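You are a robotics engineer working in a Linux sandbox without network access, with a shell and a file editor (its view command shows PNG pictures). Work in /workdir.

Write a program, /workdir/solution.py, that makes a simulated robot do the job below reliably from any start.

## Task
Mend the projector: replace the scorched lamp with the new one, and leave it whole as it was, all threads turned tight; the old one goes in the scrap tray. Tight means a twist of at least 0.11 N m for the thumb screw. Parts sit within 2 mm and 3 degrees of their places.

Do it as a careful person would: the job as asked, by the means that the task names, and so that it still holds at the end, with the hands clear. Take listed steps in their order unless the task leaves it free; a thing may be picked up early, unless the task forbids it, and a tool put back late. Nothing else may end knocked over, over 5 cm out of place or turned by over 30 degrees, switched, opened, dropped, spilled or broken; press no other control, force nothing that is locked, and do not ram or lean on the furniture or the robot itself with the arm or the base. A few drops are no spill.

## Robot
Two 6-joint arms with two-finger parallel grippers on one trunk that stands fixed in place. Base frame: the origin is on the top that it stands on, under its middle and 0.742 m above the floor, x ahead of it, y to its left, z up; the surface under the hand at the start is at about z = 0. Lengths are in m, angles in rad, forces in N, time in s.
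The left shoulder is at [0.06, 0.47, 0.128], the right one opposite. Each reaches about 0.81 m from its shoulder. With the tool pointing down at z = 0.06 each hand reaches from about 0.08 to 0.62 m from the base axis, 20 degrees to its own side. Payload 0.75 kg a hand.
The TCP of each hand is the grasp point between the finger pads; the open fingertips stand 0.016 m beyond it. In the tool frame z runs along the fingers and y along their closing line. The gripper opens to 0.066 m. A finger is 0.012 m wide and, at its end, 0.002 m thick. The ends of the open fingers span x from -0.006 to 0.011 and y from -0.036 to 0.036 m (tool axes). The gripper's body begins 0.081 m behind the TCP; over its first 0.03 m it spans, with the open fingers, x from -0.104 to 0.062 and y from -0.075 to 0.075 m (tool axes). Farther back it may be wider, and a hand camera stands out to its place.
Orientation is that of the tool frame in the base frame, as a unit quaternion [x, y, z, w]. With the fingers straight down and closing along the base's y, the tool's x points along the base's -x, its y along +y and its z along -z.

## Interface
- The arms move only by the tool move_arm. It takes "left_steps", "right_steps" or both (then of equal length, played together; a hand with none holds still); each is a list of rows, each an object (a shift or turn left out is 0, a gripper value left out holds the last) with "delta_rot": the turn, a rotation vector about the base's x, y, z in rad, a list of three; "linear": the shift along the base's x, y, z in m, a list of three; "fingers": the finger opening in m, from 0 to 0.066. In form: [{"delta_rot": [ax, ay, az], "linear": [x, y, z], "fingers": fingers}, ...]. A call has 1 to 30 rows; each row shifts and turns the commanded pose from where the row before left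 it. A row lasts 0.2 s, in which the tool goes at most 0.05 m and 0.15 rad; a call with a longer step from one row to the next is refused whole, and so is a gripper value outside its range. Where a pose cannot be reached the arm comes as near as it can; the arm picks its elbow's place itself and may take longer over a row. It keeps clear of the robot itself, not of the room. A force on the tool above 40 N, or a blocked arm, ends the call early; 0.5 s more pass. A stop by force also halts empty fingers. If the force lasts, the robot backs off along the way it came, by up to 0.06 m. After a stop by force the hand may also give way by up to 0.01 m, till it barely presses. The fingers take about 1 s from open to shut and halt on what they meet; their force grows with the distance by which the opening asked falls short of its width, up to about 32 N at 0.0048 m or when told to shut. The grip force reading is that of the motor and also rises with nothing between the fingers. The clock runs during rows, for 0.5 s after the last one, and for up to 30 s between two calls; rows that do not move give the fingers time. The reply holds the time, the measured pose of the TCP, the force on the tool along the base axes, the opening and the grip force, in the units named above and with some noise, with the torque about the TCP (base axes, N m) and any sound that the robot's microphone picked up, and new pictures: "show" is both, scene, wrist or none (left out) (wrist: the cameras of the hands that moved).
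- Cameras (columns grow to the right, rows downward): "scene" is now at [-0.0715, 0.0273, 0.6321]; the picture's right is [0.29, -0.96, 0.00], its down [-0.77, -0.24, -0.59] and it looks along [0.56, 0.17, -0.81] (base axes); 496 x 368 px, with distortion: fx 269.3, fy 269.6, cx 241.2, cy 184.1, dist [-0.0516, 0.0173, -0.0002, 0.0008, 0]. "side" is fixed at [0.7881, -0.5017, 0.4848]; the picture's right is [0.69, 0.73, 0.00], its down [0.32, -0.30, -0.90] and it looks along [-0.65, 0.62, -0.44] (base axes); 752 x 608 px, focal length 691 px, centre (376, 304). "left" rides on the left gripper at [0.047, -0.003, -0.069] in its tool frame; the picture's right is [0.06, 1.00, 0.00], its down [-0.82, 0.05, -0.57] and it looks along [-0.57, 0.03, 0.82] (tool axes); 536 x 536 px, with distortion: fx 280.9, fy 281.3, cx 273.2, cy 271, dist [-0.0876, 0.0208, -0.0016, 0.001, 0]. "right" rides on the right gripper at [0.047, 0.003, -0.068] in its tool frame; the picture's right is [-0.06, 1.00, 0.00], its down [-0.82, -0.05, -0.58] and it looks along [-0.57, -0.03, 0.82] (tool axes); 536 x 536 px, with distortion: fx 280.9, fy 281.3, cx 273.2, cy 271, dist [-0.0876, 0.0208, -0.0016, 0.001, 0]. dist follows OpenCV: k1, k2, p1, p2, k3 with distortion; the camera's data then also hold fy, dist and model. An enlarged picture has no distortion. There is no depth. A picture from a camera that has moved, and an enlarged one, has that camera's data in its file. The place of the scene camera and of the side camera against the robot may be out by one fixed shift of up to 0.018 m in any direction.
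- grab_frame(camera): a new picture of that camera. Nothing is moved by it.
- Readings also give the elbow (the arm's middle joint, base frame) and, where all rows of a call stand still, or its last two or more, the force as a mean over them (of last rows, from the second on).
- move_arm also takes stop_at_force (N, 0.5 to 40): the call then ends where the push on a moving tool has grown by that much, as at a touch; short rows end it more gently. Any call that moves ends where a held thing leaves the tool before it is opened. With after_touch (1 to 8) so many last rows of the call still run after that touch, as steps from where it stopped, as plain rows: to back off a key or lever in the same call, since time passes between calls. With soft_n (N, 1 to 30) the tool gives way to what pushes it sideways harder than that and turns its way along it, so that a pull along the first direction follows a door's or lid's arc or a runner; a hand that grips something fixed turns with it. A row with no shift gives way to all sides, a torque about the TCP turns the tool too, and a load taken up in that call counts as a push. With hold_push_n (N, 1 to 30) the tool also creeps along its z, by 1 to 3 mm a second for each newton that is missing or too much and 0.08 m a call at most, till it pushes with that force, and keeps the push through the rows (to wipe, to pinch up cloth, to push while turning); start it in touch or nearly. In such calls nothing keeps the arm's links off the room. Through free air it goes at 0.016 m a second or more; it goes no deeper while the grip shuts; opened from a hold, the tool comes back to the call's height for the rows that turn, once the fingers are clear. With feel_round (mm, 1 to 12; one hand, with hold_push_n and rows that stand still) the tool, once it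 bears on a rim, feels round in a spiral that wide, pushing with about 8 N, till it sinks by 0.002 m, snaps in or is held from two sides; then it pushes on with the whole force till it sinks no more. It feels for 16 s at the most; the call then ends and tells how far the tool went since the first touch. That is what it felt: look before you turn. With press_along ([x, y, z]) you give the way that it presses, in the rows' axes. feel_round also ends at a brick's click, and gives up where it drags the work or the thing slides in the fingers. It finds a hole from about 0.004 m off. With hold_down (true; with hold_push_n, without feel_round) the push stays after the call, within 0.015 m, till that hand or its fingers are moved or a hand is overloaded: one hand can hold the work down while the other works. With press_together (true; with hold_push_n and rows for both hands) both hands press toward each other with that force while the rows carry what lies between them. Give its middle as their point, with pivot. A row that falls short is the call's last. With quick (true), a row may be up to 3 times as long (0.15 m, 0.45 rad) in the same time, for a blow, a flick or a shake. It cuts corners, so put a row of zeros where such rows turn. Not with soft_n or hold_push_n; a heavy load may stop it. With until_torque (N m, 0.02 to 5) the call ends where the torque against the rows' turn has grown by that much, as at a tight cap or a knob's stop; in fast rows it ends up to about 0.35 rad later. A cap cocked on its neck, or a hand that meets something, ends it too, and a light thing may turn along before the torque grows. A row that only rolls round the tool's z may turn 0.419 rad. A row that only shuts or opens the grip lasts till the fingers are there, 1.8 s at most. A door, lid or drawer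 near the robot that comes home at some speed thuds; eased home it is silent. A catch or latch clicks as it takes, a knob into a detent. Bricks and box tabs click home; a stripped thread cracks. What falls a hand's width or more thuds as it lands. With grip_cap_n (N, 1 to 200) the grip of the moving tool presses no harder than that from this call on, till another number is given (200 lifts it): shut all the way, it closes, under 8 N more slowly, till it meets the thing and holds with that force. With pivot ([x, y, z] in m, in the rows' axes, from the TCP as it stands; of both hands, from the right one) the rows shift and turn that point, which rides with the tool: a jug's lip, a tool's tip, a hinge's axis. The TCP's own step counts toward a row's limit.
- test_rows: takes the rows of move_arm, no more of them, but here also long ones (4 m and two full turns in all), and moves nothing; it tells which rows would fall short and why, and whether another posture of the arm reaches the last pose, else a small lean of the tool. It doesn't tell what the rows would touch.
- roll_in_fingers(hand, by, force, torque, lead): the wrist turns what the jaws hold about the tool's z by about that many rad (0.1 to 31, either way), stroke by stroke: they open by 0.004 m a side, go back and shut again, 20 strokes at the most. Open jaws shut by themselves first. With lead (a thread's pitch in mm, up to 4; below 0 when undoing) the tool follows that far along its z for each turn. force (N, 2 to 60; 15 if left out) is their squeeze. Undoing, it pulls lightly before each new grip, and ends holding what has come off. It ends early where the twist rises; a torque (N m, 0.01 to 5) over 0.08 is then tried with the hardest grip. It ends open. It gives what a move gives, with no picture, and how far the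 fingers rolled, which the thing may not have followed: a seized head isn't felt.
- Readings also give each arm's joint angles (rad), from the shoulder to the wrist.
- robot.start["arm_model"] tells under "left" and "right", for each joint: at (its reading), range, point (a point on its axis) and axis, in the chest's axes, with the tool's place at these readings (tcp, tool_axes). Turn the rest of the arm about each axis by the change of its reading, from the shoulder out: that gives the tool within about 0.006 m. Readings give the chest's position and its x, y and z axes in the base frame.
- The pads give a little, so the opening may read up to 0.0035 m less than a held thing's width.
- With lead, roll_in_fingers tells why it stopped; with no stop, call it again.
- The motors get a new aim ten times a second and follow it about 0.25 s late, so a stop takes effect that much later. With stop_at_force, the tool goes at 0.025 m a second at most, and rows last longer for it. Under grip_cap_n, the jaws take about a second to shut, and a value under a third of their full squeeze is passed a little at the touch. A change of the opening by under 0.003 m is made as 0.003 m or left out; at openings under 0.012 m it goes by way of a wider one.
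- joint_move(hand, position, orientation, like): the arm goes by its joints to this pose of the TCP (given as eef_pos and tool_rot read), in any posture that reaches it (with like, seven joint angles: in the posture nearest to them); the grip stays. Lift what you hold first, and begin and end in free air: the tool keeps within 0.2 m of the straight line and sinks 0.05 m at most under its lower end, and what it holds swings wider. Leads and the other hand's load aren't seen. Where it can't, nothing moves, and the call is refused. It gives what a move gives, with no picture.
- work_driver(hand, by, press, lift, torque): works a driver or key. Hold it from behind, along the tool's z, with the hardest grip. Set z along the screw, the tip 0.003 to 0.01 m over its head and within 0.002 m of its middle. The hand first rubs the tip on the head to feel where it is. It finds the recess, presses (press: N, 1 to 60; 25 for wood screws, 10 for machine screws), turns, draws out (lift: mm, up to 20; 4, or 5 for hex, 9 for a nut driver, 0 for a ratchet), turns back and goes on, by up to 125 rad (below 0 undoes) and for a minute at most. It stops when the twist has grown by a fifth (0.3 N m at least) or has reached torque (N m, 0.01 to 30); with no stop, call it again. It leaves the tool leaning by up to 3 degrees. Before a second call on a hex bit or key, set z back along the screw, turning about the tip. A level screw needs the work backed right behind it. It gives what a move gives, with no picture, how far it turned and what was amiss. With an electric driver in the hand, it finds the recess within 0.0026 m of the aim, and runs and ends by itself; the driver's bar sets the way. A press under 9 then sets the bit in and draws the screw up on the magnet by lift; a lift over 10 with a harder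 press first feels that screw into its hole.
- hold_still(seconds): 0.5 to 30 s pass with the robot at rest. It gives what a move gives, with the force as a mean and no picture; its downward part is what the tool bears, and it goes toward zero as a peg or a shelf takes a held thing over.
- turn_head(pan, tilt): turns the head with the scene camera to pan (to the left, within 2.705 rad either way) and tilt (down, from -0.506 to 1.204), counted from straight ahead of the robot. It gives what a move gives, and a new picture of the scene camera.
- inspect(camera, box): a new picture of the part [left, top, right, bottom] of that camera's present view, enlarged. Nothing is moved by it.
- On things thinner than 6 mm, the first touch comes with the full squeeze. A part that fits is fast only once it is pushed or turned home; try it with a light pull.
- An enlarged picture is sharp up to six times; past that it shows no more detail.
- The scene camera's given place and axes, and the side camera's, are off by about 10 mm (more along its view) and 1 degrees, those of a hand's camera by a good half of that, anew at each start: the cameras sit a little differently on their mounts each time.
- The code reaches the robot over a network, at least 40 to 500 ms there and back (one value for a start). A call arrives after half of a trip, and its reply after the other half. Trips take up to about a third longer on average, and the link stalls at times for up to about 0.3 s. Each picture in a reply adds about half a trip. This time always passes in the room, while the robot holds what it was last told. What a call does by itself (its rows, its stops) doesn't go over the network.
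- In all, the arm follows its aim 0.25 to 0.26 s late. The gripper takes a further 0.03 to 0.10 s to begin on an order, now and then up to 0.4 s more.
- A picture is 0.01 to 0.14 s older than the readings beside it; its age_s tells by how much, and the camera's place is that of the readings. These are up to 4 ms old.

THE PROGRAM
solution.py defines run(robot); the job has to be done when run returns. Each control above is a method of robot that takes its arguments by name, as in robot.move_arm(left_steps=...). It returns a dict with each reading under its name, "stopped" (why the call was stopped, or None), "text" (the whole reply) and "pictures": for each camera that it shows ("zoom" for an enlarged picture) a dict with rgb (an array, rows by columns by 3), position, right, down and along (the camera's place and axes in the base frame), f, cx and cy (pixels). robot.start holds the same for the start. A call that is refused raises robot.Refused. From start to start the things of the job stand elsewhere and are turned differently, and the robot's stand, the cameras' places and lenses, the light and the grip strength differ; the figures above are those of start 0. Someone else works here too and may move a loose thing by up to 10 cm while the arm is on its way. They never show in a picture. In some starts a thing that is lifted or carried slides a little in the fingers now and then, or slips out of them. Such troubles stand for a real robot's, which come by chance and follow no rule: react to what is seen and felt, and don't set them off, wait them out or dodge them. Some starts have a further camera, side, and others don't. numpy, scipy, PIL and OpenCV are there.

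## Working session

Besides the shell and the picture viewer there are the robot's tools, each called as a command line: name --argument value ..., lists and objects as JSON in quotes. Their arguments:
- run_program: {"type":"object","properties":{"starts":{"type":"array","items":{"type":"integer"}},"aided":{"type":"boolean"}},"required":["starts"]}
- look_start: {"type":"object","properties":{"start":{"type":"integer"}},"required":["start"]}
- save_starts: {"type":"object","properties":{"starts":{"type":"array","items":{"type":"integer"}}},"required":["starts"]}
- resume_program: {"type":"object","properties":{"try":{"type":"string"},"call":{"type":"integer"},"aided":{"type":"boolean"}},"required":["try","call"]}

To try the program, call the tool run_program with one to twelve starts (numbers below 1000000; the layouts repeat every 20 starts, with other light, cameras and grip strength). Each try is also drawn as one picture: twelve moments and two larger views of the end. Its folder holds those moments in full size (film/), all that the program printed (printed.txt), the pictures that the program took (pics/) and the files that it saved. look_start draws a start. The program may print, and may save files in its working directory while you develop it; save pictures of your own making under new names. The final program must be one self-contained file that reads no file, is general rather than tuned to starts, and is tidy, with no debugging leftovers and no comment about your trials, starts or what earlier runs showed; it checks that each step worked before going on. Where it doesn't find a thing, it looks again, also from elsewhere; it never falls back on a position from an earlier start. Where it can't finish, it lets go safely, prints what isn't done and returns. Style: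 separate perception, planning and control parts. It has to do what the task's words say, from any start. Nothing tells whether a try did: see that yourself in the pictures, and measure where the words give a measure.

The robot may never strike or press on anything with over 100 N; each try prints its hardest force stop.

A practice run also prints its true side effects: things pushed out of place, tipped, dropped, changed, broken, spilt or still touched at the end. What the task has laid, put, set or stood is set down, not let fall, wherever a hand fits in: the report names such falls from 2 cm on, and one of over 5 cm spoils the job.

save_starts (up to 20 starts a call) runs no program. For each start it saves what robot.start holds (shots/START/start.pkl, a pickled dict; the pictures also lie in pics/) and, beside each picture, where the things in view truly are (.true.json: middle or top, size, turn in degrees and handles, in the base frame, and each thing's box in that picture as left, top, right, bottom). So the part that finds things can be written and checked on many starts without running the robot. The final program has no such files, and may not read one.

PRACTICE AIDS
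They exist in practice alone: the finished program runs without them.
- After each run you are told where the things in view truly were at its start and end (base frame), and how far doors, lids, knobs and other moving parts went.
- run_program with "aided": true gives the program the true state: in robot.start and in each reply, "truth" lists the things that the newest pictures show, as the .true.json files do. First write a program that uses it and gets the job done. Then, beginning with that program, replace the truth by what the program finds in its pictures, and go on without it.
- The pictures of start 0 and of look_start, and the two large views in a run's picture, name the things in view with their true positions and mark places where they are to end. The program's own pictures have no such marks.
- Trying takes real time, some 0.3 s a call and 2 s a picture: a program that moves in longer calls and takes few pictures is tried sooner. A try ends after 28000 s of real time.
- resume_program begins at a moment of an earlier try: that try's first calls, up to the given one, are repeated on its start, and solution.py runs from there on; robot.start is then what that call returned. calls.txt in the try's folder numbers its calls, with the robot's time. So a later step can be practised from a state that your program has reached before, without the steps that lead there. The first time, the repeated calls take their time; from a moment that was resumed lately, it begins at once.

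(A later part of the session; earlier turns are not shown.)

```bash
cd /workdir && cat src/e_plan.py
```

```text
# ----------------------------------------------------------------------------------------------
# Planning: reach, clearance and routes of one arm
# ----------------------------------------------------------------------------------------------

class Kinematics:
    """The six turning joints of one arm, from the model that the robot tells."""

    def __init__(self, model, chest):
        self.offsets = np.zeros(6)       # true joint angles less read ones
        self.used = [i for i, axis in enumerate(model["axis"]) if np.any(axis)]
        self.at = np.array(model["at"])[self.used]
        self.range = np.array(model["range"])[self.used]
        self.axes = np.array([unit(model["axis"][i]) for i in self.used])
        self.points = np.array(model["point"])[self.used] + chest
        self.tool = pose(Rotation.from_matrix(np.array(model["tool_axes"]).T).as_matrix(), model["tcp"] + chest)
        self.shoulder = self.points[1]
        self.roll_sense = np.sign(self.axes[5] @ self.tool[:3, 2])

    def chain(self, joints):
        """The tool's pose, and each joint's axis and a point on it."""
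        link, axes, points = np.eye(4), [], []
        for axis, point, angle in zip(self.axes, self.points, joints - self.at):
            axes.append(link[:3, :3] @ axis)
            points.append(link[:3, :3] @ point + link[:3, 3])
            rot = cv2.Rodrigues(axis * angle)[0]
            link = link @ pose(rot, point - rot @ point)
        return link @ self.tool, np.array(axes), np.array(points)

    def forward(self, joints):
        """The tool's pose and its Jacobian."""
        tool, axes, points = self.chain(joints)
        return tool, np.c_[np.cross(axes, tool[:3, 3] - points), axes].T

    def solve(self, target, near):
        """The joint angles next to near that give the target pose, or None; their ranges are not checked."""
        joints = np.array(near, float)
        for _ in range(25):
            tool, jacobian = self.forward(joints)
            miss = gap(tool, target)
            if np.abs(miss).max() < 2e-5:
                return joints
            step = np.linalg.solve(jacobian.T @ jacobian + 1e-6 * np.eye(6), jacobian.T @ miss)
            joints += step * min(1, 0.5 / np.abs(step).max())
        return None

    def stretch(self, tool):
        """Distance of the wrist from the shoulder."""
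        return np.linalg.norm(apply(tool, (0, 0, -0.2)) - self.shoulder)

    def allows(self, joints, margin):
        """Whether the joints keep a margin from their stops, and the wrist from its straight position."""
        if joints is None:
            return False
        read = joints - self.offsets
        return read[4] > 0.15 + margin and np.all((read > self.range[:, 0] + margin) & (read < self.range[:, 1] - margin))

    def posture(self, tool):
        """Joint angles, elbow up, that reach a pose with some ease, or None."""
        if self.stretch(tool) > 0.592:
            return None
        facing = heading(apply(tool, (0, 0, -0.2)) - self.shoulder)
        waist = self.at[0] + self.axes[0, 2] * wrap(facing - heading(self.points[4] - self.shoulder))
        joints = np.array([waist, 0.2, 1.7, 0, 1.2, 0])
        seed = self.chain(joints)[0]
        twist = inv(seed) @ upended(-seed[:3, 2]).T @ upended(-tool[:3, 2]) @ tool
        joints[5] = self.roll_sense * heading(twist[:3, 0])
        joints = self.solve(tool, joints)
        if joints is not None:
            joints[5] = wrap(joints[5])
        return joints if self.allows(joints, 0.15) and abs(joints[3]) < 1.5 else None


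def spread(a, b, count):
    return np.linspace(np.asarray(a, float), np.asarray(b, float), count).reshape(-1, 3)


def finger_points(opening):
    """Points on the fingers' outer corners, in the tool frame."""
    y = opening / 2 / MM
    tips = [(-2, y, 16), (7, y, 16), (-2, y + 2.5, 16), (8.5, y + 2.5, 15)]
    roots = [(-28, y + 7, -56), (24, y + 5, -56), (-28, y + 35, -56), (24, y + 35, -56)]
    points = spread(tips, roots, 10)
    return MM * np.r_[points, points * [1, -1, 1]]


def palm_points():
    """Points on the gripper's body and its cameras, in the tool frame."""
    grid = [(x, y, z) for x in (-45, 0, 45) for y in np.linspace(-75, 75, 7) for z in (-81, -115)]
    grid += [(x, y, z) for x in (-104, -75, 62) for y in (-45, 0, 45) for z in (-81, -115, -150)]
    return MM * np.array(grid + [(x, y, -57) for x in (35, 60) for y in (-15, 15)], float)


def box_points(low, high, count=3):
    """Points on a box's surface."""
    grid = np.stack(np.meshgrid(*np.linspace(low, high, count).T), -1).reshape(-1, 3)
    return grid[np.any((grid == low) | (grid == high), 1)]


def distances(points, shape):
    """How far each point stays outside a shape's blocks; near their corners it errs low."""
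    return np.min([(points @ planes[:, :3].T + planes[:, 3]).max(1) for planes in shape.blocks], 0)


def post(a, b, radius):
    """A block round the stretch from a to b."""
    ring = apply(upended(unit(np.subtract(b, a))).T, circle(0, 0, 0, radius / MM, 8))
    return block(np.r_[ring + np.asarray(a) / MM, ring + np.asarray(b) / MM])


def straight(start, goal, step, swing):
    """Poses on the straight way to a goal, the start left out."""
    way = gap(start, goal)
    count = int(max(np.linalg.norm(way[:3]) / step, np.linalg.norm(way[3:]) / swing)) + 1
    return [moved(start, way * (k + 1) / count) for k in range(count)]


def raised(tool, height):
    return shift(z=max(0.0, height - tool[2, 3])) @ tool


class Planner:
    """Tells which poses and routes one arm can take among obstacles."""

    PALM = palm_points()
    STEP, SWING = 0.03, 0.11

    def __init__(self, kinematics):
        self.kinematics = kinematics

    def clearance(self, tool, opening, obstacles, load=None):
        """The hand's least distance from obstacles, less a margin for each of its parts."""
        least = min(distances(apply(tool, finger_points(opening)), obstacles).min() - 0.003,
                    distances(apply(tool, self.PALM), obstacles).min() - 0.012,
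                    distances(apply(tool, [(0, 0, -0.15), (0, 0, -0.2)]), obstacles).min() - 0.05)
        return least if load is None else min(least, distances(apply(tool, load), obstacles).min())

    def fits(self, tools, opening, obstacles):
        """Whether the hand can be at all of these poses."""
        return (all(self.clearance(tool, opening, obstacles) >= 0 for tool in tools)
                and all(self.kinematics.posture(tool) is not None for tool in tools))

    def follows(self, joints, path):
        """The joint angles along a path, or None where the arm cannot follow it."""
        track = [joints]
        for tool in path:
            track.append(self.kinematics.solve(tool, track[-1]))
            if not self.kinematics.allows(track[-1], 0.01) or np.abs(track[-1] - track[-2]).max() > 0.5:
                return None
        return np.array(track)

    def level_way(self, joints, start, goal, bow):
        """A path from start to goal that turns as the joints would; bow blends it toward their arc."""
        near, far = self.kinematics.solve(start, joints), self.kinematics.posture(goal)
        if near is None or far is None:
            return None
        count = int(np.abs(far - near).sum() / 0.05) + 2
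        arc = [self.kinematics.chain(near + (far - near) * t)[0] for t in np.linspace(0, 1, count)]
        for tool, at in zip(arc, np.linspace(start[:3, 3], goal[:3, 3], count)):
            tool[:3, 3] = at + bow * (tool[:3, 3] - at)
        path = [start]
        for tool, after in zip(arc[1:], arc[2:]):
            ahead = gap(path[-1], after)
            if np.linalg.norm(ahead[:3]) > self.STEP or np.linalg.norm(ahead[3:]) > self.SWING:
                path.append(tool)
        return path[1:] + [goal]

    def route(self, joints, start, goal, opening, obstacles, load=None):
        """The lowest way up, across and down to a goal that keeps clear of the obstacles, or None."""
        heights = np.arange(min(start[2, 3], goal[2, 3]), 0.33, 0.015)
        best, most = None, -0.004
        for height, bow in ((height, bow) for height in heights for bow in (0, 1, 0.4)):
            up, over = raised(start, height), raised(goal, height)
            across = self.level_way(joints, up, over, bow)
            if across is None:
                continue
            spare = min([self.clearance(tool, opening, obstacles, load) for tool in across[:-1]], default=1.0)
            path = straight(start, up, 0.015, 1) + [up] + across + [over] + straight(over, goal, 0.015, 1)
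            if spare > most and self.follows(joints, path) is not None:
                best, most = path, spare + 0.002
                if spare >= 0.012:
                    break
        return best

    def lookout(self, point, opening, obstacles):
        """A pose from which the hand's camera sees a point from above, or None."""
        outward = pose(at=point) @ turn(Z * heading(point - self.kinematics.shoulder))
        poses = (outward @ turn(Y * (np.pi - lean)) @ shift(z=-back)
                 for back in (0.1, 0.14) for lean in np.radians([0, 15, -15, 30, 45]))
        return next((tool for tool in poses if self.fits([raised(tool, tool[2, 3] + 0.02), tool], opening, obstacles)), None)


# ----------------------------------------------------------------------------------------------
# Planning: grasps, and how to get a lamp upright
# ----------------------------------------------------------------------------------------------

class Grasp:
    """The tool's pose in a thing's frame, the width between the pads, and the opening to come with."""

    PAD = np.array([0.0025, 0, 0.008])     # the middle of the pads' ends, in the tool frame

    def __init__(self, point, closing, approach, width, opening):
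        y, z = unit(closing), unit(approach)
        self.pose = pose(np.c_[np.cross(y, z), y, z], point) @ shift(*-self.PAD)
        self.width, self.opening = width, opening

    def poses(self, thing, back=0.04):
        """The tool's poses at the thing and drawn back from it."""
        return [thing @ self.pose, thing @ self.pose @ shift(z=-back)]

    def lean(self, thing):
        return angle_between((thing @ self.pose)[:3, 2], -Z)


def handle_grasp(point, lean, side):
    """A grasp on the faces of an upright tab. The camera lies to that side in y, and the hand leans toward it."""
    return Grasp(point, side * X, -np.cos(lean) * Z - side * np.sin(lean) * Y, 0.012, 0.028)


def lamp_grasps():
    """Grasps on a lamp's tab, by its faces or ends, and across its body, whose fingers stay off the rest."""
    grasps = []
    for s in (-1, 1):
        for angle in np.radians(np.arange(-80, 81, 10)):
            along, aside = np.cos(angle) * Z, np.sin(angle)
            grasps += [Grasp((0, 0, 0.013), s * X, -along - aside * Y, 0.012, 0.028),
                       Grasp((0, 0, 0.013), s * Y, -along - aside * X, 0.0415, 0.06)]
        for out in (X, -X, Y, -Y):
            point = out * (LAMP_BOX[1] @ np.abs(out) - 0.011) - 0.028 * Z
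            grasps.append(Grasp(point, s * Z, -out, 0.056, 0.066))
    body = box(*(LAMP_BOX.T.ravel() / MM))
    return [g for g in grasps if distances(apply(g.pose, finger_points(g.opening)), body).min() > 0.003]


LAMP_GRASPS = lamp_grasps()
LAMP_POINTS = box_points(*LAMP_BOX)
SCREW_TIPS = np.array([(0, s * SCREW_Y, -SCREW_HANG) for s in (-1, 1)])
COVER_POINTS = np.r_[box_points(np.array([-0.042, -0.069, 0]), np.array([0.042, 0.069, 0.004]), 4), SCREW_TIPS]


def bay_grasp(planner, projector, point, rise, side, least):
    """The least leaning grasp, from least degrees on, on a tab in the bay that the arm can lift by rise, or None."""
    for lean in np.radians(np.arange(least, 30, 4)):
        grasp = handle_grasp(point, lean, side)
        tool = projector @ shift(z=rise) @ grasp.pose
        if planner.kinematics.stretch(tool) < 0.58 + 0.02 * lean and planner.kinematics.posture(tool) is not None:
            return grasp
    return None


class LampPlanner:
    """Finds the next pick and place that brings a lamp to stand ready for a last grasp."""

    def __init__(self, planner, obstacles, last):
        self.planner, self.obstacles, self.last = planner, obstacles, last
        shoulder = planner.kinematics.shoulder
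        ring = [shoulder * [1, 1, 0] + radius * np.array([np.cos(a), np.sin(a), 0])
                for radius in (0.28, 0.34, 0.4) for a in np.radians([-60, -45, -30, -15, 0, 15])]
        self.spots = [spot for spot in ring if distances(spot[None] + 0.12 * Z, obstacles)[0] > 0.1
                      and distances(spot[None] + 0.1 * Z, obstacles)[0] > 0.095]

    def fits(self, lamp, grasp):
        return self.planner.fits(grasp.poses(lamp), grasp.opening, self.obstacles)

    def ready(self, lamp):
        return lamp[2, 2] > 0.95 and self.fits(lamp, self.last)

    def picks(self, lamp, lean=0.0):
        """The grasps that the lamp allows where it is, those that lean about so much first."""
        level = [g for g in LAMP_GRASPS if abs((lamp @ g.pose)[2, 1]) < 0.6 and g.lean(lamp) < 1.1]
        return [g for g in sorted(level, key=lambda g: abs(g.lean(lamp) - lean)) if self.fits(lamp, g)]

    def places(self, lamp, up, spots):
        """Poses over spots with the axis up pointing upward, those nearest the lamp's first."""
        poses = [place for spot in spots for place in spun(spot, [lamp_rest(up)], 12)]
        return sorted(poses, key=lambda p: np.linalg.norm(gap(lamp, p) * [1, 1, 1, 0.1, 0.1, 0.1]))

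    def put_away(self, lamp, in_hand, opening, spots):
        """A pose over one of the spots in which the hand can leave the lamp as it holds it, or None."""
        return next((place for place in self.places(lamp, upward_axis(lamp), spots)
                     if self.planner.fits([place @ inv(in_hand)], min(opening, 0.066), self.obstacles)), None)

    def standing_moves(self, lamp, count=None):
        """Grasps, each with the nearest place, that make the lamp ready at once."""
        places = self.places(lamp, Z, self.spots)[:count]
        for grasp in self.picks(lamp, 0.0 if lamp[2, 2] > 0.7 else 0.7):
            if grasp.lean(np.eye(4)) < 1.25:
                yield from islice(((grasp, p) for p in places if self.fits(p, grasp) and self.ready(p)), 1)

    def roomy_moves(self, lamp):
        """Grasps and places that only take the lamp to where it can be stood up."""
        picks = self.picks(lamp)
        for place in self.places(lamp, upward_axis(lamp), self.spots) if picks else []:
            grasp = next((g for g in picks if self.fits(place, g)), None)
            if grasp is not None and next(self.standing_moves(place, 40), None):
                yield grasp, place

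    def has_way(self, lamp, grasp, place):
        start, load = lamp @ grasp.pose, apply(inv(grasp.pose), LAMP_POINTS)
        return self.planner.route(self.planner.kinematics.posture(start), start, shift(z=0.02) @ place @ grasp.pose,
                                  grasp.width, self.obstacles, load) is not None

    def next_move(self, lamp):
        """The grasp and place of the next move, or None."""
        moves = chain(islice(self.standing_moves(lamp), 3), islice(self.roomy_moves(lamp), 6))
        return next((move for move in moves if self.has_way(lamp, *move)), None)


TABLE = box(-2000, 2000, -2000, 2000, -500, 0)


def stand(shoulders):
    """The head's pole and the arms' bases."""
    base = Shape(post((0, 0, 0), (0, 0, 0.02), 0.11), post((0, 0, 0), (0, 0, 0.19), 0.07), box(-200, 0, -50, 50, 0, 55))
    return Shape(post((0, 0, 0), (0, 0, 0.09), 0.05), post((0, 0, 0.08), (-0.13, 0, 0.45), 0.026),
                 *[base.placed(shift(*at[:2])) for at in shoulders])


def surroundings(projector):
    """The projector with its lens, and the room behind it in which its leaflet stands."""
    leaflet = block([(x, y, z) for x, z in [(165, -107), (290, 160), (480, 160), (480, -107)] for y in (-310, 400)])
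    return Shape(CASE_BLOCKS, box(-84, -70, 80, 165, -95, -12), leaflet).placed(projector)
```

```bash
cd /workdir && cat src/a_head.py src/c_shapes.py src/d_find.py
```

```text
"""Replace a projector's scorched lamp with two soft arms, guided by the hand cameras."""
from itertools import chain, islice

import cv2
import numpy as np
from scipy import ndimage
from scipy.optimize import least_squares
from scipy.spatial import ConvexHull
from scipy.spatial.transform import Rotation

MM = 0.001
X, Y, Z = np.eye(3)


# ----------------------------------------------------------------------------------------------
# Geometry: a pose is a 4 x 4 matrix
# ----------------------------------------------------------------------------------------------

def unit(v):
    return np.asarray(v, float) / np.linalg.norm(v)


def pose(rot=None, at=(0, 0, 0)):
    out = np.eye(4)
    if rot is not None:
        out[:3, :3] = rot
    out[:3, 3] = at
    return out


def shift(x=0.0, y=0.0, z=0.0):
    return pose(at=(x, y, z))


def turn(rotvec):
    return pose(cv2.Rodrigues(np.asarray(rotvec, float))[0])


def inv(p):
    return pose(p[:3, :3].T, -p[:3, :3].T @ p[:3, 3])


def apply(p, points):
    return np.asarray(points, float) @ p[:3, :3].T + p[:3, 3]


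def rotvec(rot):
    return Rotation.from_matrix(rot[:3, :3]).as_rotvec()


def gap(a, b):
    """Shift and turn, along the outer axes, that take pose a to pose b."""
    return np.r_[b[:3, 3] - a[:3, 3], rotvec(b[:3, :3] @ a[:3, :3].T)]


def moved(p, step):
    """Pose p shifted, and turned about its own origin, by a step along the outer axes."""
    return pose(turn(step[3:])[:3, :3] @ p[:3, :3], p[:3, 3] + step[:3])


def wrap(angle):
    return (angle + np.pi) % (2 * np.pi) - np.pi


def heading(v):
    return np.arctan2(v[1], v[0])


def angle_between(a, b):
    return np.arccos(np.clip(unit(a) @ unit(b), -1, 1))


def upended(up):
    """The least turn that makes the direction up point upward."""
    axis = np.cross(up, Z)
    return turn(axis / max(np.linalg.norm(axis), 1e-9) * angle_between(up, Z))


# ----------------------------------------------------------------------------------------------
# Perception: the shapes of the fingers and of the job's things
# ----------------------------------------------------------------------------------------------

TOP = 0.107            # height of the projector's top; its frame lies there, in the middle of the lamp bay
TRAY_FLOOR = 0.004
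LAMP_HOME = -0.025     # a seated lamp's top against the projector's top
LIP = 0.003            # the cover's lip stands this far below its plate
SCREW_Y = 0.056        # the screws sit this far to either side of the bay's middle
SCREW_HOME = 0.021     # height of a screw's top over the cover's underside when it sits right down
SCREW_HANG = 0.010     # how far its tip then stands out below the cover
SCREW_NECK = 0.023     # a screw's frame lies on its axis, this far below its top
CASE = (-70, 140, -93, 197)                            # the projector's outline, mm
LAMP_BOX = np.array([[-29.6, -38.8, -56], [29.6, 38.8, 0]]) * MM


def box(x0, x1, y0, y1, z0, z1):
    return block(np.r_[rectangle(x0, x1, y0, y1, z0), rectangle(x0, x1, y0, y1, z1)])


def finger_edges(opening):
    """The straight edges of both fingers that the hand's camera sees, in the tool frame."""
    parts, faces = [], (unit([1, 0, -1]), np.zeros(3))
    for s in (-1, 1):
        near, far, root, ridge, shoulder = [
            (x, s * (opening / 2 / MM + y), z) for x, y, z in
            [(6.75, 0.1, 16), (-1.75, 0, 15.8), (-25.3, 6.54, -48), (8.44, 2.7, 14), (15.2, 17.56, -20)]]
        parts += [line(near, far, Z, STARK, faces, 0.5, 1.0), line(far, root, -X - s * Y, STARK, faces, 1.5, 1.5),
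                  line(ridge, shoulder, X + s * Y + Z, STARK, faces, 1.0)]
    return Shape(*parts)


def gripper_blocks(opening):
    """What the gripper hides from its own camera, in the tool frame."""
    blade = [(-3, -1, 17), (9.5, -1, 17), (9.5, 3.5, 17), (-3, 3.5, 17),
             (-32, 6, -60), (24, 5, -60), (24, 37, -60), (-32, 37, -60)]
    knuckle = [(x, y, z) for x, z in [(20, -38), (27, -50), (27, -75), (-30, -75)] for y in (4, 42)]
    return Shape(box(-104, 25, -80, 80, -100, -75),
                 *[block([(x, s * (opening / 2 / MM + y), z) for x, y, z in corners])
                   for s in (-1, 1) for corners in (blade, knuckle)])


def projector_shape():
    """The projector's top: its warning label, its key panel and its rounded rim."""
    return Shape(
        patch(rectangle(53.1, 86.9, -54.9, 54.9, 0), BLUE, False, trim=1),
        patch(rectangle(60.1, 119.8, 74.1, 173.6, 0), BLUE, False, trim=1),
        *[patch(circle(88.1, 122.6 + k * 30.7, 1.3, 8.8, 12), BLUE, True, 4) for k in (-1, 0, 1)],
        solid([rectangle(*CASE, -3.5, 15), rectangle(-66.5, 136.5, -89.5, 193.5, 0, 11.5)], BLUE, True, 5))


def lettering_shape():
    """Straight edges of the warning label's big letters; each runs with the yellow to its left."""
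    edges = [(75.6, 33.93, 82.5, 33.93), (82.5, 32.32, 77, 32.32), (75.35, 28.6, 75.35, 33.7), (81.5, 22.68, 75.8, 20.61),
             (75.6, 19.22, 82.5, 19.22), (82.5, 11.68, 75.6, 11.68), (82.8, 9.8, 82.8, 6), (77.8, 8.65, 75.6, 8.65),
             (75.3, -7.9, 75.3, -3), (80.5, -20.33, 77.5, -20.33), (75.8, -25.68, 81.5, -24.17), (81.5, -33.93, 75.8, -32.39)]
    return Shape(*[line((x0, y0, 0), (x1, y1, 0), (y0 - y1, x1 - x0, 0), LIGHT, step=1.5) for x0, y0, x1, y1 in edges])


def bay_shape():
    """What the cover hides: the bay's rim and the two brass inserts."""
    rim = rectangle(-30.75, 30.75, -40, 40, 0)
    return Shape(*[line(a, b, Z - unit(np.cross(Z, b - a)), BLUE, (Z, unit(np.cross(Z, b - a))), 2, 4)
                   for a, b in zip(rim, np.roll(rim, -1, 0))],
                 *[patch(circle(0, s * SCREW_Y / MM, 0.1, 5, 12), BLUE, False) for s in (-1, 1)])


def case_blocks():
    """The projector's body round its bay."""
    x0, x1, y0, y1 = CASE
    return Shape(*[box(*part, -TOP / MM, 0) for part in
                   [(x0, -31, y0, y1), (31, x1, y0, y1), (x0, x1, 40, y1), (x0, x1, y0, -40)]])


def cover_shape():
    """The lamp cover; its frame lies in the middle of the plate's underside."""
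    return Shape(
        solid([rectangle(-42, 42, -69.05, 69.05, z, 6.1) for z in (0.1, 2.74)], WARM, False),
        *[patch(rectangle(x - 1.2, x + 1.2, -35, 35, 3.8), LIGHT, False, 4) for x in (-30, -24, -18, 18, 24, 30)],
        box(-6.5, 6.5, -18.5, 18.5, 4, 20.5))


def lamp_marks(tab_channel):
    """A lamp's tab and the marks beside it; its frame lies at the foot of the tab, x away from the lens."""
    tab = [rectangle(-5.9, 5.9, -20.7, 20.7, z, 1.8, 1) for z in (0, 19.3)] + [rectangle(-4, 4, -19, 19, 21.1, 0.7, 1)]
    return Shape(solid(tab, tab_channel, True, 2, skip_foot=True),
                 patch(rectangle(-27.2, -10.2, -28.75, 28.75, 0.1), LIGHT, True, 2, 0.5),
                 patch(rectangle(11, 27, -33.7, 10, 0.1), BLUE, True, 2, 0.5),
                 patch([(29.7, 16, 0.3), (29.7, 25.3, 0.3), (17.1, 37.9, 0.3), (7.8, 37.9, 0.3)], YELLOW, True, 2, 0.3))


def lamp_shape(tab_channel):
    def ring(z, inset):
        x, y, cut = 29.6 - inset, 38.8 - inset, 13.6 - 0.586 * inset
        return [(x, y - cut, z), (x - cut, y, z), (-x, y, z), (-x, -y, z), (x, -y, z)]

    label = [(29.7, -21.9, -34.5), (29.7, 21.9, -34.5), (29.7, 21.9, -16.5), (29.7, -21.9, -16.5)]
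    return Shape(solid([ring(-55.6, 2.6), ring(-52.8, 0), ring(0, 0)], LIGHT, False), lamp_marks(tab_channel),
                 patch(label, STARK, True, 2, 0.5))


PROJECTOR, CASE_BLOCKS, COVER = projector_shape(), case_blocks(), cover_shape()
PROJECTOR_CLOSE_UP = Shape(PROJECTOR, lettering_shape(), bay_shape())
SCREW = solid([circle(0, 0, SCREW_NECK / MM - z, 11.15) for z in (13.1, 2.4)], LIGHT, False)
NEW_LAMP, OLD_LAMP = lamp_shape(GREEN), lamp_shape(RED)
TRAY = solid([rectangle(-70, 70, -85, 85, z) for z in (0, 28)], RED, True, 4)
TRAY_WALLS = Shape(*[box(*part, 0, 28) for part in
                     [(-70, -67, -85, 85), (67, 70, -85, 85), (-70, 70, -85, -82), (-70, 70, 82, 85)]])


# ----------------------------------------------------------------------------------------------
# Perception: finding things whose place is not known yet
# ----------------------------------------------------------------------------------------------

LOOSE = np.array([0.03, 0.03, 0.03, 0.1, 0.1, 0.1])     # slack of a fit that may move freely
FLAT = np.array([0.02, 0.02, 0.02, 0.05, 0.05, 0.05])   # slack of a fit near a resting pose


def hand_camera_mount(picture, nominal, opening):
    """The camera's true pose in the tool frame, from how the fingers lie in its picture."""
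    def across(view, guess, shift_px):
        return pose(at=guess[:3, 3] + view.camera[:3, :2] @ (shift_px / picture.focal * 0.09))

    guesses = [pose(at=nominal[:3, 2] * depth) for depth in np.arange(-0.021, 0.0211, 0.003)]
    fit = search([View(picture, nominal)], finger_edges(opening), guesses, [0.008, 0.005, 0.008, 0.007, 0.007, 0.007],
                 30, across, prior=np.eye(4))
    return inv(fit.pose) @ nominal, fit


def peaks(view, level, score, size, least=0.3):
    """Places on a level plane where a patch of that size outscores its surroundings, best first."""
    cell = 0.005
    grid = np.stack(np.meshgrid(np.arange(-0.2, 0.65, cell), np.arange(-0.7, 0.75, cell), [level]), -1)[:, :, 0]
    points = apply(inv(view.camera), grid)
    pixels = view.picture.project(points)
    seen = view.picture.inside(pixels) & (points[..., 2] > 0.6 * np.hypot(points[..., 0], points[..., 1]))
    seen[seen] = ~view.obstacles.hides(grid[seen], view.camera[:3, 3])
    if not seen.any():
        return []
    channels = [view.picture.sample(channel, pixels, 1.0) for channel in CHANNELS]
    values = np.where(seen, score(channels, np.median(channels[LIGHT][seen])), 0).astype(np.float32)
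    contrast = ndimage.gaussian_filter(values, 0.3 * size / cell) - 0.7 * ndimage.gaussian_filter(values, size / cell)
    found = (contrast == ndimage.maximum_filter(contrast, int(size / cell))) & (contrast > least)
    return list(grid[found][np.argsort(-contrast[found])])


def is_yellow(channels, usual):
    return channels[YELLOW] > 0.75 * channels[LIGHT] + 10


def is_red(channels, usual):
    return channels[RED] > 0.9 * channels[LIGHT] + 10


def is_dark(channels, usual):
    return (channels[LIGHT] < 0.5 * usual) + 2.0 * (channels[GREEN] > 0.8 * channels[LIGHT] + 15)


def is_bluish(channels, usual):
    return (channels[BLUE] > 1.03 * channels[LIGHT]) & (channels[LIGHT] < usual)


def spun(at, rots, count, span=2 * np.pi):
    """Poses at a place: each of the orientations, turned about the upright in count steps."""
    return [pose(at=at) @ turn(Z * span * k / count) @ rot for rot in rots for k in range(count)]


def rummage(view, shape, guesses, reach, slack=FLAT):
    """The best fit from guesses that may be reach metres off sideways."""
    scale = view.picture.focal[0] / np.linalg.norm(guesses[0][:3, 3] - view.camera[:3, 3])
    blur = float(np.clip(np.round(0.005 * scale) / 2, 1, 4))
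    return search([view], shape, guesses, slack, reach * scale, slid, 5, blur)


def track(view, shape, where, reach, slack=FLAT):
    """The fit of a thing that is expected within reach of a pose."""
    near = refine([view], shape, where, slack)
    if near.good(0.8) and near.firmness > 0.5:
        return near
    guesses = [moved(where, np.r_[0, 0, rise, 0, 0, yaw]) for rise in (0, -0.006, 0.006) for yaw in (0, -0.08, 0.08)]
    far = rummage(view, shape, guesses, reach)
    return far if far.merit > 1.1 * near.merit else near


def best_of(fits, least):
    """The first fit that is clearly right, else the best one that is good enough, else None."""
    best = None
    for fit in fits:
        if fit.good(least) and (best is None or fit.share > best.share):
            best = fit
        if fit.good(least + 0.15):
            break
    return best


def lamp_height(up):
    """Height of a resting lamp's frame over its support, if its own axis up points upward."""
    return -np.min(LAMP_BOX @ up)


def lamp_rest(up):
    """The pose of a lamp that rests with its own axis up pointing upward, its body's middle over the origin."""
    rest = shift(z=lamp_height(up)) @ upended(up)
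    return shift(*-apply(rest, LAMP_BOX.mean(0))[:2]) @ rest


def hanging(side):
    """The pose of a screw that sits right down in its hole, in the cover's frame."""
    return shift(0, side * SCREW_Y, SCREW_HOME - SCREW_NECK)


def screw_rests(cover, side):
    """Poses of a screw in a hole of the cover: upright at several heights, or tipped to any side."""
    hole = cover @ shift(0, side * SCREW_Y, 0.0027)
    tipped = [turn(X * 0.54) @ shift(z=0.002)]
    return [hole @ shift(z=z) for z in (-0.0047, 0, 0.0053)] + [hole @ rest for rest in spun((0, 0, 0), tipped, 16)]


def upward_axis(thing):
    """The thing's own axis that points most nearly upward."""
    return max([X, -X, Y, -Y, Z, -Z], key=lambda axis: (thing[:3, :3] @ axis)[2])


def levelled(where, height):
    """A pose with its small tilt taken out, at that height."""
    rot = upended(where[:3, :3] @ upward_axis(where))[:3, :3] @ where[:3, :3]
    return pose(rot, np.r_[where[:2, 3], height])


def grounded(view, where, height):
    """A pose seen from afar, levelled and moved along its line of sight to that height."""
    return pose(levelled(where, height)[:3, :3], view.on_level(view.pixels(where[:3, 3]), height)[0])


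def over_case(projector, point, margin=0.0):
    """Whether a point lies over the projector."""
    x, y, _ = apply(inv(projector), point) / MM
    return CASE[0] - margin / MM < x < CASE[1] + margin / MM and CASE[2] - margin / MM < y < CASE[3] + margin / MM


def spots_on_supports(view, projector, rise, score, size):
    """Likely places of a thing of that height on the projector or the table, at the height of the support."""
    on_top = [spot for spot in peaks(view, TOP + rise, score, size, 0.15) if over_case(projector, spot, 0.02)]
    on_table = [spot for spot in peaks(view, rise, score, size, 0.15) if not over_case(projector, spot, -0.02)]
    return [spot - rise * Z for spot in on_table[:5] + on_top[:3]]


def find_projector(view):
    """The projector's pose in a view, or None."""
    fit = best_of((rummage(view, PROJECTOR, spun(spot, [shift(-0.07)], 48), 0.02)
                   for spot in peaks(view, TOP, is_yellow, 0.05, 0.15)[:5]), 0.45)
    return fit and grounded(view, fit.pose, TOP)


def find_tray(view):
    """The tray's pose in a view, or None."""
    fit = best_of((rummage(view, TRAY, spun(spot * [1, 1, 0], [np.eye(4)], 18, np.pi), 0.05)
                   for spot in peaks(view, 0.015, is_red, 0.12, 0.15)[:3]), 0.45)
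    return fit and grounded(view, fit.pose, 0.0)


def find_cover(view, closer, projector, before):
    """The cover's pose in a view, or None; as both its ends look alike, it is taken to have turned little."""
    fit = best_of((rummage(closer(view, spot, 0.11), COVER, spun(spot + LIP * Z, [np.eye(4)], 24, np.pi), 0.04)
                   for spot in spots_on_supports(view, projector, LIP, is_bluish, 0.09)), 0.45)
    if fit is None:
        return None
    where = fit.pose @ turn(Z * np.pi * (fit.pose[:3, 0] @ before[:3, 0] < 0))
    return grounded(view, where, LIP + TOP * (where[2, 3] > TOP / 2))


def find_lamp(view, closer, projector, shape):
    """A lamp's pose in a view, or None; closer gives a better view round a point."""
    rests = [lamp_rest(up) for up in (X, Z, -X, Y, -Y)]
    fit = best_of((rummage(closer(view, spot + 0.035 * Z, 0.085), shape, spun(spot, rests, 24), 0.035)
                   for spot in spots_on_supports(view, projector, 0.035, is_dark, 0.07)), 0.45)
    if fit is None:
        return None
    height = lamp_height(upward_axis(fit.pose))
    return grounded(view, fit.pose, height + TOP * (fit.pose[2, 3] - height > TOP / 2))
```

```bash
cd /workdir && cat devtail.py build.py; cat runs/025_start21/printed.txt | head -150
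```

```text
# ===================== DEV ONLY =====================
import sys as _sys, pickle as _pickle, time as _time, os as _os, json as _json, traceback as _tb
_sys.path.insert(0,'/workdir')
from dev import draw as _draw
np.set_printoptions(precision=4,suppress=True,linewidth=190)
CFG=__CFG__
class _Log:
    def __init__(s,robot,n=0): s._r=robot;s.n=n;s.start=robot.start;s.Refused=robot.Refused;s.t=robot.start.get('t',0);s.last=robot.start
    def __getattr__(s,k):
        f=getattr(s._r,k)
        def g(**a):
            r=f(**a);s.n+=1;s.last=r;s.t=r.get('t',s.t)
            _pickle.dump((s.n,k,a,{x:y for x,y in r.items() if x not in('pictures','text','truth')}),open('log.pkl','ab'))
            odd={x:y for x,y in r.items() if y is not None and not x.startswith(('left_','right_','chest','head')) and x not in('text','t','pictures','truth','arm_model','taken') and 'stopped in' not in x and 'joints allow' not in x and 'so far' not in x}
            if odd and k!='inspect': _p('   !',k,str(odd)[:230])
            return r
        return g
_R=[None]
def _p(*a): print(f'{_R[0].n:4d} {_R[0].t:5.0f}',*a,flush=True)
def _f6(g): return f'{(g[:3]*1e3).round(1)}{np.degrees(g[3:]).round(1)}'.replace('  ',' ')
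def _wrap(cls,name,after=None,before=None):
    f=getattr(cls,name)
    def g(self,*a,**k):
        b=before(self,*a,**k) if before else None
        r=f(self,*a,**k)
        if after: after(self,r,b,*a,**k)
        return r
    setattr(cls,name,g)
_FITS=[];_track=track
def track(view,shape,where,reach,*a,**k):
    f=_track(view,shape,where,reach,*a,**k);_FITS.append((view,shape,f,where));return f
def _spot(self,r,b,arm,picture,thing,*a,**k):
    view,shape,f,where=_FITS[-1];del _FITS[:]
    quiet=thing is self.projector and f.share>.8 and np.abs(gap(where,f.pose)[:3]).max()<.002 and not CFG.get('loud')
    if not quiet: _p('  spot',arm.name[0],thing.name,r,f'{f.share:.2f}/{int(f.count)}','d',_f6(gap(where,f.pose)),'dq',np.degrees(arm.kinematics.offsets).round(1),('local '+_f6(gap(np.eye(4),thing.local))) if thing.base is self.projector else '')
    if f.share<.7 or CFG.get('loud'):
        cv2.imwrite(f'fit_{_R[0].n:04d}_{thing.name.replace(" ","")}.jpg',_draw(view,shape,f.pose,2,gamma=.7))
    _pickle.dump((_R[0].n,arm.name,thing.name,view.camera,where,f.pose,f.share,f.count,arm.pose,arm.opening,view.obstacles.blocks),open('fits.pkl','ab'))
_wrap(Workplace,'spot',_spot)
_wrap(Workplace,'detect',lambda s,r,b,thing,*a:_p('  detect',thing.name,r,_f6(gap(np.eye(4),thing.pose)) if r else '',f'{_time.process_time()-b:.1f}s'),lambda *a:_time.process_time())
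_wrap(Arm,'settle',lambda s,r,b,target,within,focus=(0,0,0):(_R[0].n-b>3 or np.any(s.miss(target,focus)>within)) and _p('  settle',_R[0].n-b,(s.miss(target,focus)*1e3).round(1)),lambda *a,**k:_R[0].n)
_wrap(Arm,'travel',lambda s,r,b,goal,o:_p('  travel',s.name[0],goal[:3,3].round(3),'miss',(s.miss(goal)*1e3).round(1),f'{_R[0].t-b:.0f}s','sag',(s.sag*1e3).round()),lambda *a:_R[0].t)
_wrap(Arm,'push',lambda s,r,b,force:abs(force[2])>3 and _p('  push',force[2],r,'moved',_f6(gap(b,s.pose)),'F',_R[0].last[s.name+'_wrist_force'],s.opening),lambda s,f:s.pose)
_wrap(Arm,'touch_down',lambda s,r,b,e,*a,**k:_p('  touch',r,_f6(gap(e,s.pose))))
_wrap(Arm,'close',lambda s,r,b,w,*a:abs(w-.0215)>1e-4 and _p('  closed',w,s.opening))
_wrap(Arm,'calibrate',lambda s,r,b,p:s.mount is not b and _p('  mount',s.name[0],round(s.mount_share,2),_f6(gap(b,s.mount))),lambda s,p:s.mount)
_wrap(Workplace,'screw_height',lambda s,r,b,arm,side:_p('  screw',side,round(r*1e3,2)))
_wrap(Arm,'roll',lambda s,r,b,angle,**k:(abs(angle)<.06 or not r) and _p('  roll',round(angle,2),r,round(s.twist,3)))
_wrap(Handling,'aim',lambda s,r,b,*a,**k:_p('  aim',_R[0].n-b,round(r*1e3,1)),lambda *a,**k:_R[0].n)
_search=search
def search(views,shape,*a,**k):
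    f=_search(views,shape,*a,**k)
    if shape is SCREW: _SF[:]=[views[0],f]
    return f
_SF=[]
def _screw(s,r,b,arm,picture,side):
    v,f=_SF;_p('  spot screw',side,f'{f.share:.2f}/{int(f.count)}',_f6(gap(hanging(side),r.local)))
    if CFG.get('loud') or f.share<.55: cv2.imwrite(f'fit_{_R[0].n:04d}_screw{side}.jpg',_draw(v,SCREW,f.pose,2,gamma=.7))
_wrap(Workplace,'spot_screw',_screw)
_wrap(Handling,'pick',None,lambda s,arm,t,g:_p(' pick',t.name,g.width,'lean',round(np.degrees(g.lean(t.pose))),_f6(gap(np.eye(4),t.pose))))
class _Pk(_pickle.Pickler):
    def persistent_id(s,o): return 'robot' if o is _R[0] else ('cls:'+o.__name__ if isinstance(o,type) and o.__name__ in globals() and o.__module__==__name__ else ('glob:'+_G[id(o)] if id(o) in _G else None))
class _Un(_pickle.Unpickler):
    def persistent_load(s,k): return _R[0] if k=='robot' else globals()[k.split(':')[1]]
_G={id(v):k for k,v in globals().items() if k.isupper() and isinstance(v,(Shape,np.ndarray))}
def _recover(self):
    if CFG.get('halt',1): raise SystemExit
_wrap(Job,'recover',None,_recover)
def _dump(job,k):
    for a in job.arms: a.heard=a.heard[-500:]
    _Pk(open(f'state_{k}.pkl','wb')).dump((_R[0].n,job))
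_steps=Job.steps
def _logged(self):
    def one(k,name,step):
        def g():
            _p('STEP',k,name);_dump(self,f'{k}_{_R[0].n}')
            if k==CFG.get('stop'): raise SystemExit
            if CFG.get('hook'): exec(CFG['hook'],globals(),dict(job=self,k=k))
            step()
        return name,g
    return [one(k,*s) for k,s in enumerate(_steps(self)) if k>=CFG.get('first',0) and k not in CFG.get('skip',())]
Job.steps=_logged
_run=run
def run(robot):
    _R[0]=robot=_Log(robot)
    if CFG.get('state'):
        robot.n,job=_Un(open(CFG['state'],'rb')).load()
        cls=Job
        class _Same(cls):
            def __new__(c,robot): return job
        globals()['Job']=_Same
    try: _run(robot)
    except SystemExit: pass
    _p('END cpu',round(_time.process_time()))
import sys,glob
s=''.join(open(f).read() for f in sorted(glob.glob('/workdir/src/*.py')))
if len(sys.argv)>1:
    cfg=eval('dict('+sys.argv[1]+')')
    if 'state' in cfg:
        cfg['state']=glob.glob('/workdir/runs/'+cfg['state']+'*')[0]; cfg.setdefault('first',int(cfg['state'].split('state_')[1].split('_')[0]));print(cfg['state'])
    if 'hook' in cfg: cfg['hook']=open(cfg['hook']).read()
    s+=open('/workdir/devtail.py').read().replace('__CFG__',repr(cfg))
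open('/workdir/solution.py','w').write(s);compile(s,'solution.py','exec');print(len(s.splitlines()),'lines')
   0     0   mount l 0.85 [ 1.6 -5.2 -10.1][ 0.6 0.2 -0.3]
   0     0   mount r 0.84 [-2.7 -2.7 6.4][0.4 0.8 0.1]
   0     0 STEP 0 find the projector
   1     5   travel l [0.33 0.47 0.25] miss [ 2.8  4.2 14.3] 5s
   2     9   travel r [ 0.33 -0.47  0.25] miss [ 1.   1.1 20.5] 5s
   3    10   detect projector True [188.2 12.5 107. ][ 0. -0.  0.3] 0.5s
   4    17   travel l [0.188 0.012 0.227] miss [ 2.2  7.1 15.9] 6s
   5    17   mount l 0.86 [ 0. -0.2 0.1][-0.1 -0. -0. ]
   5    17   spot l projector True 0.92/313 d [ -2.2 -13.  -4.8][ 2.9 -4.7 0.5] dq [-2.1 -0.6  0.3  5.2 -1.1 -1.5] 
   5    17 STEP 1 stand the new lamp up
   6    23   travel l [0.33 0.47 0.25] miss [ 1.5  3.5 10. ] 6s
   8    24   detect new lamp True [187.2 384.7 29.6][ 12. -89.4 12. ] 2.4s
   9    30   travel l [0.187 0.385 0.17 ] miss [ 1.1  5.  19.9] 6s
  10    30   spot l new lamp True 0.88/284 d [ 0.1 -17.4  2.5][ 0.1 -0.8 0.2] dq [-2.1 -0.9  0.8  5.3 -1.2 -1.5] 
  10    30  pick new lamp 0.056 lean 1 [185. 368.1 30.1][ 12.2 -90.  12.2]
  11    34   travel l [0.212 0.373 0.102] miss [ 0.6  1.4 18.2] 4s
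  12    34   spot l new lamp True 0.98/232 d [ 0.  0.8 -0.6][ 0.2 -0.6 0.3] dq [-2.2 -0.9  0.8  5.5 -1.  -1.6] 
  16    37   spot l new lamp True 0.98/231 d [-0.1 0.3 -0.2][-0. -0.1 -0.1] dq [-2.2 -0.9  0.8  5.5 -1.  -1.6] 
  18    38   spot l new lamp True 0.99/227 d [-0.4 -0.1 0.6][-0.2 0.1 -0. ] dq [-2.2 -0.9  0.8  5.6 -0.9 -1.6] 
  20    41   closed 0.056 0.0554
  21    45   travel l [0.331 0.54  0.075] miss [ 3.4  0.7 12.9] 3s
  22    45   spot l new lamp True 0.90/206 d [-0.5 0.4 0. ][ 0.1 -0.  0.1] dq [-2.2 -0.9  0.8  5.6 -0.9 -1.6] 
  25    48   touch True [0.1 0.8 3.7][ 0.  0.1 -0.1]
  28    55   travel l [0.306 0.529 0.17 ] miss [ 1.5  1.1 17.9] 4s
  29    55   mount l 0.92 [ 0.  0.2 -0.1][0.1 0. 0.1]
  29    55   spot l new lamp True 0.83/262 d [ 0.1 -1.4 -0.3][ 0.2 -0.5 -0.3] dq [-2.2 -0.9  1.   5.6 -0.9 -1.6] 
  29    55  pick new lamp 0.0415 lean 30 [305.2 527.7 32. ][ 23.3 -88.1 23.2]
  31    61   travel l [0.273 0.509 0.079] miss [ 1.2  2.5 13. ] 4s
  32    61   spot l new lamp True 0.83/314 d [-3.6 0.5 -3.4][ 0.1 -0.  0.3] dq [-2.2 -0.8  0.9  5.6 -0.9 -1.6] 
  36    65   settle 4 [0.5 1.8 7.9]
  37    65   spot l new lamp True 0.81/298 d [-0.4 -0. -0.2][0.2 0.1 0.1] dq [-2.2 -0.8  0.9  5.6 -0.9 -1.6] 
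  39    66   spot l new lamp True 0.77/263 d [-0.2 -0.1 0.8][-0.1 -0.2 0.1] dq [-2.2 -0.8  0.9  5.6 -0.8 -1.6] 
stand the new lamp up: the left hand does not get to its place
  48    76 STEP 1 stand the new lamp up
  49    80   travel l [0.301 0.528 0.17 ] miss [0.9 3.1 8.5] 3s
  50    80   mount l 0.93 [-0. -0. -0.][-0. 0. -0.]
  50    80   spot l new lamp True 0.82/261 d [ 4. -0.5 2.9][-0.2 0.1 -0.7] dq [-2.2 -0.7  1.   5.6 -0.8 -1.6] 
  50    80  pick new lamp 0.0415 lean 30 [304.7 527.5 31.5][ 23.2 -88.  23.2]
  52    85   travel l [0.272 0.509 0.078] miss [ 1.6  0.3 11.1] 4s
  53    85   spot l new lamp True 0.84/318 d [-3.2 0.7 -3.6][0.2 0.1 0.5] dq [-2.2 -0.7  0.9  5.6 -0.8 -1.5] 
  55    86   spot l new lamp True 0.78/289 d [-0.2 -0.2 0.4][ 0. -0.1 0. ] dq [-2.2 -0.7  0.9  5.6 -0.8 -1.5] 
  57    88   spot l new lamp True 0.77/265 d [-0.4 0.1 0.3][-0.1 -0.1 0.2] dq [-2.2 -0.6  0.8  5.7 -0.8 -1.5] 
stand the new lamp up: the left hand does not get to its place
  66    98 STEP 1 stand the new lamp up
  67   102   travel l [0.301 0.528 0.17 ] miss [ 0.4  3.6 20.3] 3s
  68   102   spot l new lamp True 0.81/258 d [ 3.6 -0.8 2.7][-0.3 0.1 -0.7] dq [-2.2 -0.6  0.9  5.6 -0.8 -1.4] 
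  68   102  pick new lamp 0.0415 lean 30 [304.7 527.3 31.1][ 23.2 -87.9 23.4]
  70   107   travel l [0.272 0.509 0.078] miss [ 1.8  0.2 10.1] 4s
  71   107   spot l new lamp True 0.84/320 d [-2.7 0.7 -3.2][0.3 0.1 0.3] dq [-2.1 -0.5  0.8  5.6 -0.8 -1.4] 
  73   109   spot l new lamp True 0.78/288 d [-0.4 0.3 0.6][ 0.1 -0.2 0.2] dq [-2.1 -0.5  0.8  5.6 -0.8 -1.4] 
  77   113   spot l new lamp True 0.76/262 d [-0.5 -0.4 0. ][-0.1 -0.1 0.1] dq [-2.1 -0.5  0.8  5.6 -0.8 -1.4] 
  80   117   closed 0.0415 0.0414
  81   124   travel l [0.334 0.548 0.091] miss [ 2.6  1.3 11.7] 7s
  82   124   spot l new lamp True 0.65/165 d [ 0.1 -0. -0.2][ 0.4 0.4 -0. ] dq [-2.1 -0.5  0.8  5.6 -0.8 -1.4] 
  85   128   touch True [-0.7 0.5 2.3][-0.  0.2 -0.2]
  88   135   travel l [0.33  0.543 0.178] miss [ 0.3  0.3 18.3] 4s
  89   135   mount l 0.94 [ 0.  0. -0.1][-0. -0. -0.]
  89   135   spot l new lamp True 0.90/301 d [-1.8 -1.8 -1.4][ 0.5 -0.5 -0. ] dq [-2.1 -0.4  0.8  5.7 -0.7 -1.4] 
  89   135 STEP 2 undo the left screw
  91   142   travel l [ 0.177 -0.009  0.228] miss [ 2.1  5.6 11.4] 6s
  92   142   spot l projector True 0.96/283 d [-3.2 3.6 -3.8][ 0.9 1.1 -0.1] dq [-2.2 -0.8  0.8  5.4 -1.  -1.4] 
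  92   142   spot l cover True 0.99/394 d [ 0.1 -0. -1. ][-0.2 -0.6 0. ] dq [-2.2 -0.8  0.8  5.4 -1.  -1.4] local [ 0.1 -0. -1. ][-0.3 -0.6 0. ]
  92   142   spot screw 1 1.00/25 [ 0.3 0.4 -1.1][ 0.4 -0.9 -0. ]
  93   145   travel l [0.175 0.049 0.157] miss [2.6 0.1 6.4] 3s
  95   147   screw 1 20.29
 107   163   screw 1 21.24
 115   176   screw 1 21.98
 124   190   screw 1 22.68
 133   203   screw 1 23.4
 141   216   screw 1 24.22
 148   223   settle 7 [1.3 0.8 7.3]
 154   233   screw 1 24.84
 162   246   screw 1 25.38
 170   258   screw 1 25.16
 171   260 STEP 3 undo the right screw
 173   273   travel l [0.33 0.47 0.25] miss [ 0.2  3.9 50.3] 13s
 175   280   travel r [ 0.174 -0.003  0.225] miss [0.9 2.9 4.8] 6s
 176   280   spot r projector True 0.86/321 d [-3.5 9.7 3.4][ 1.5 0.1 -2.4] dq [ 0.3  0.4 -0.1 -0.5  0.9 -1.9] 
 176   280   spot r cover True 1.00/383 d [-0.2 -0.  0.1][0.1 0.2 0.1] dq [ 0.3  0.4 -0.1 -0.5  0.9 -1.9] local [-0.1 -0.1 -0.9][-0.1 -0.4 0.1]
 176   280   spot screw -1 1.00/24 [-0.1 -0. -0.4][-0.1 -0.2 -0. ]
 177   283   travel r [ 0.169 -0.054  0.157] miss [1.7 1.7 7.2] 3s
 179   285   screw -1 20.36
 191   302   screw -1 21.42
 200   315   screw -1 22.14
 208   328   screw -1 22.81
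 217   342   screw -1 23.5
 221   346   settle 4 [0.5 0.9 4.9]
 227   356   screw -1 24.24
 235   369   screw -1 24.92
 243   381   screw -1 25.23
 250   388   settle 7 [0.9 1.2 7.9]
 253   395    ! move_arm {'stopped': 'stopped in row 14 (right hand): the held thing left the tool; the commanded pose is now the measured one', 'heard': 'thud'}
 253   395   roll -5.7 False -0.035
undo the right screw: the right screw does not stand in its insert
 258   402 STEP 3 undo the right screw
 261   413   travel r [0.166 0.    0.226] miss [ 1.5  2.1 58.1] 10s
 262   413   spot r cover True 1.00/387 d [-0.3 -0.4 -0.1][-0.2 -0.1 -0.8] dq [ 0.3  0.5 -0.3 -0.3  1.2 -1.9] local [-0.4 -0.4 -1.1][-0.3 -0.5 -0.8]
undo the right screw: the right screw is not in the cover
 262   413 STEP 3 undo the right screw
 263   415   travel r [0.168 0.    0.226] miss [1.6 2.3 8.3] 2s
 264   415   spot r cover True 1.00/393 d [-0. 0. 0.][ 0. -0.1 -0. ] dq [ 0.3  0.5 -0.3 -0.3  1.2 -1.9] local [-0.4 -0.4 -1.1][-0.3 -0.6 -0.8]
undo the right screw: the right screw is not in the cover
 264   415 STEP 3 undo the right screw
 265   417   travel r [0.168 0.    0.226] miss [1.  0.2 5.5] 2s
 266   417   spot r cover True 1.00/392 d [ 0. -0. 0.][0. 0. 0.] dq [ 0.3  0.5 -0.3 -0.3  1.2 -1.9] local [-0.4 -0.5 -1.1][-0.2 -0.6 -0.8]
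undo the right screw: the right screw is not in the cover
 266   417 STEP 3 undo the right screw
 267   419   travel r [0.168 0.    0.226] miss [0.6 1.8 7.1] 2s
 268   419   spot r cover True 1.00/395 d [-0. 0. 0.][-0. 0. 0.] dq [ 0.3  0.5 -0.3 -0.3  1.2 -1.9] local [-0.4 -0.5 -1. ][-0.3 -0.6 -0.7]
undo the right screw: the right screw is not in the cover
 269   426   travel r [ 0.33 -0.47  0.25] miss [2.4 4.6 9.6] 6s
Not done: undo the right screw; take the cover off; put the old lamp in the tray; put the new lamp in; put the cover back; tighten the left screw; tighten the right screw; take the hands clear
 269   426 END cpu 17
```

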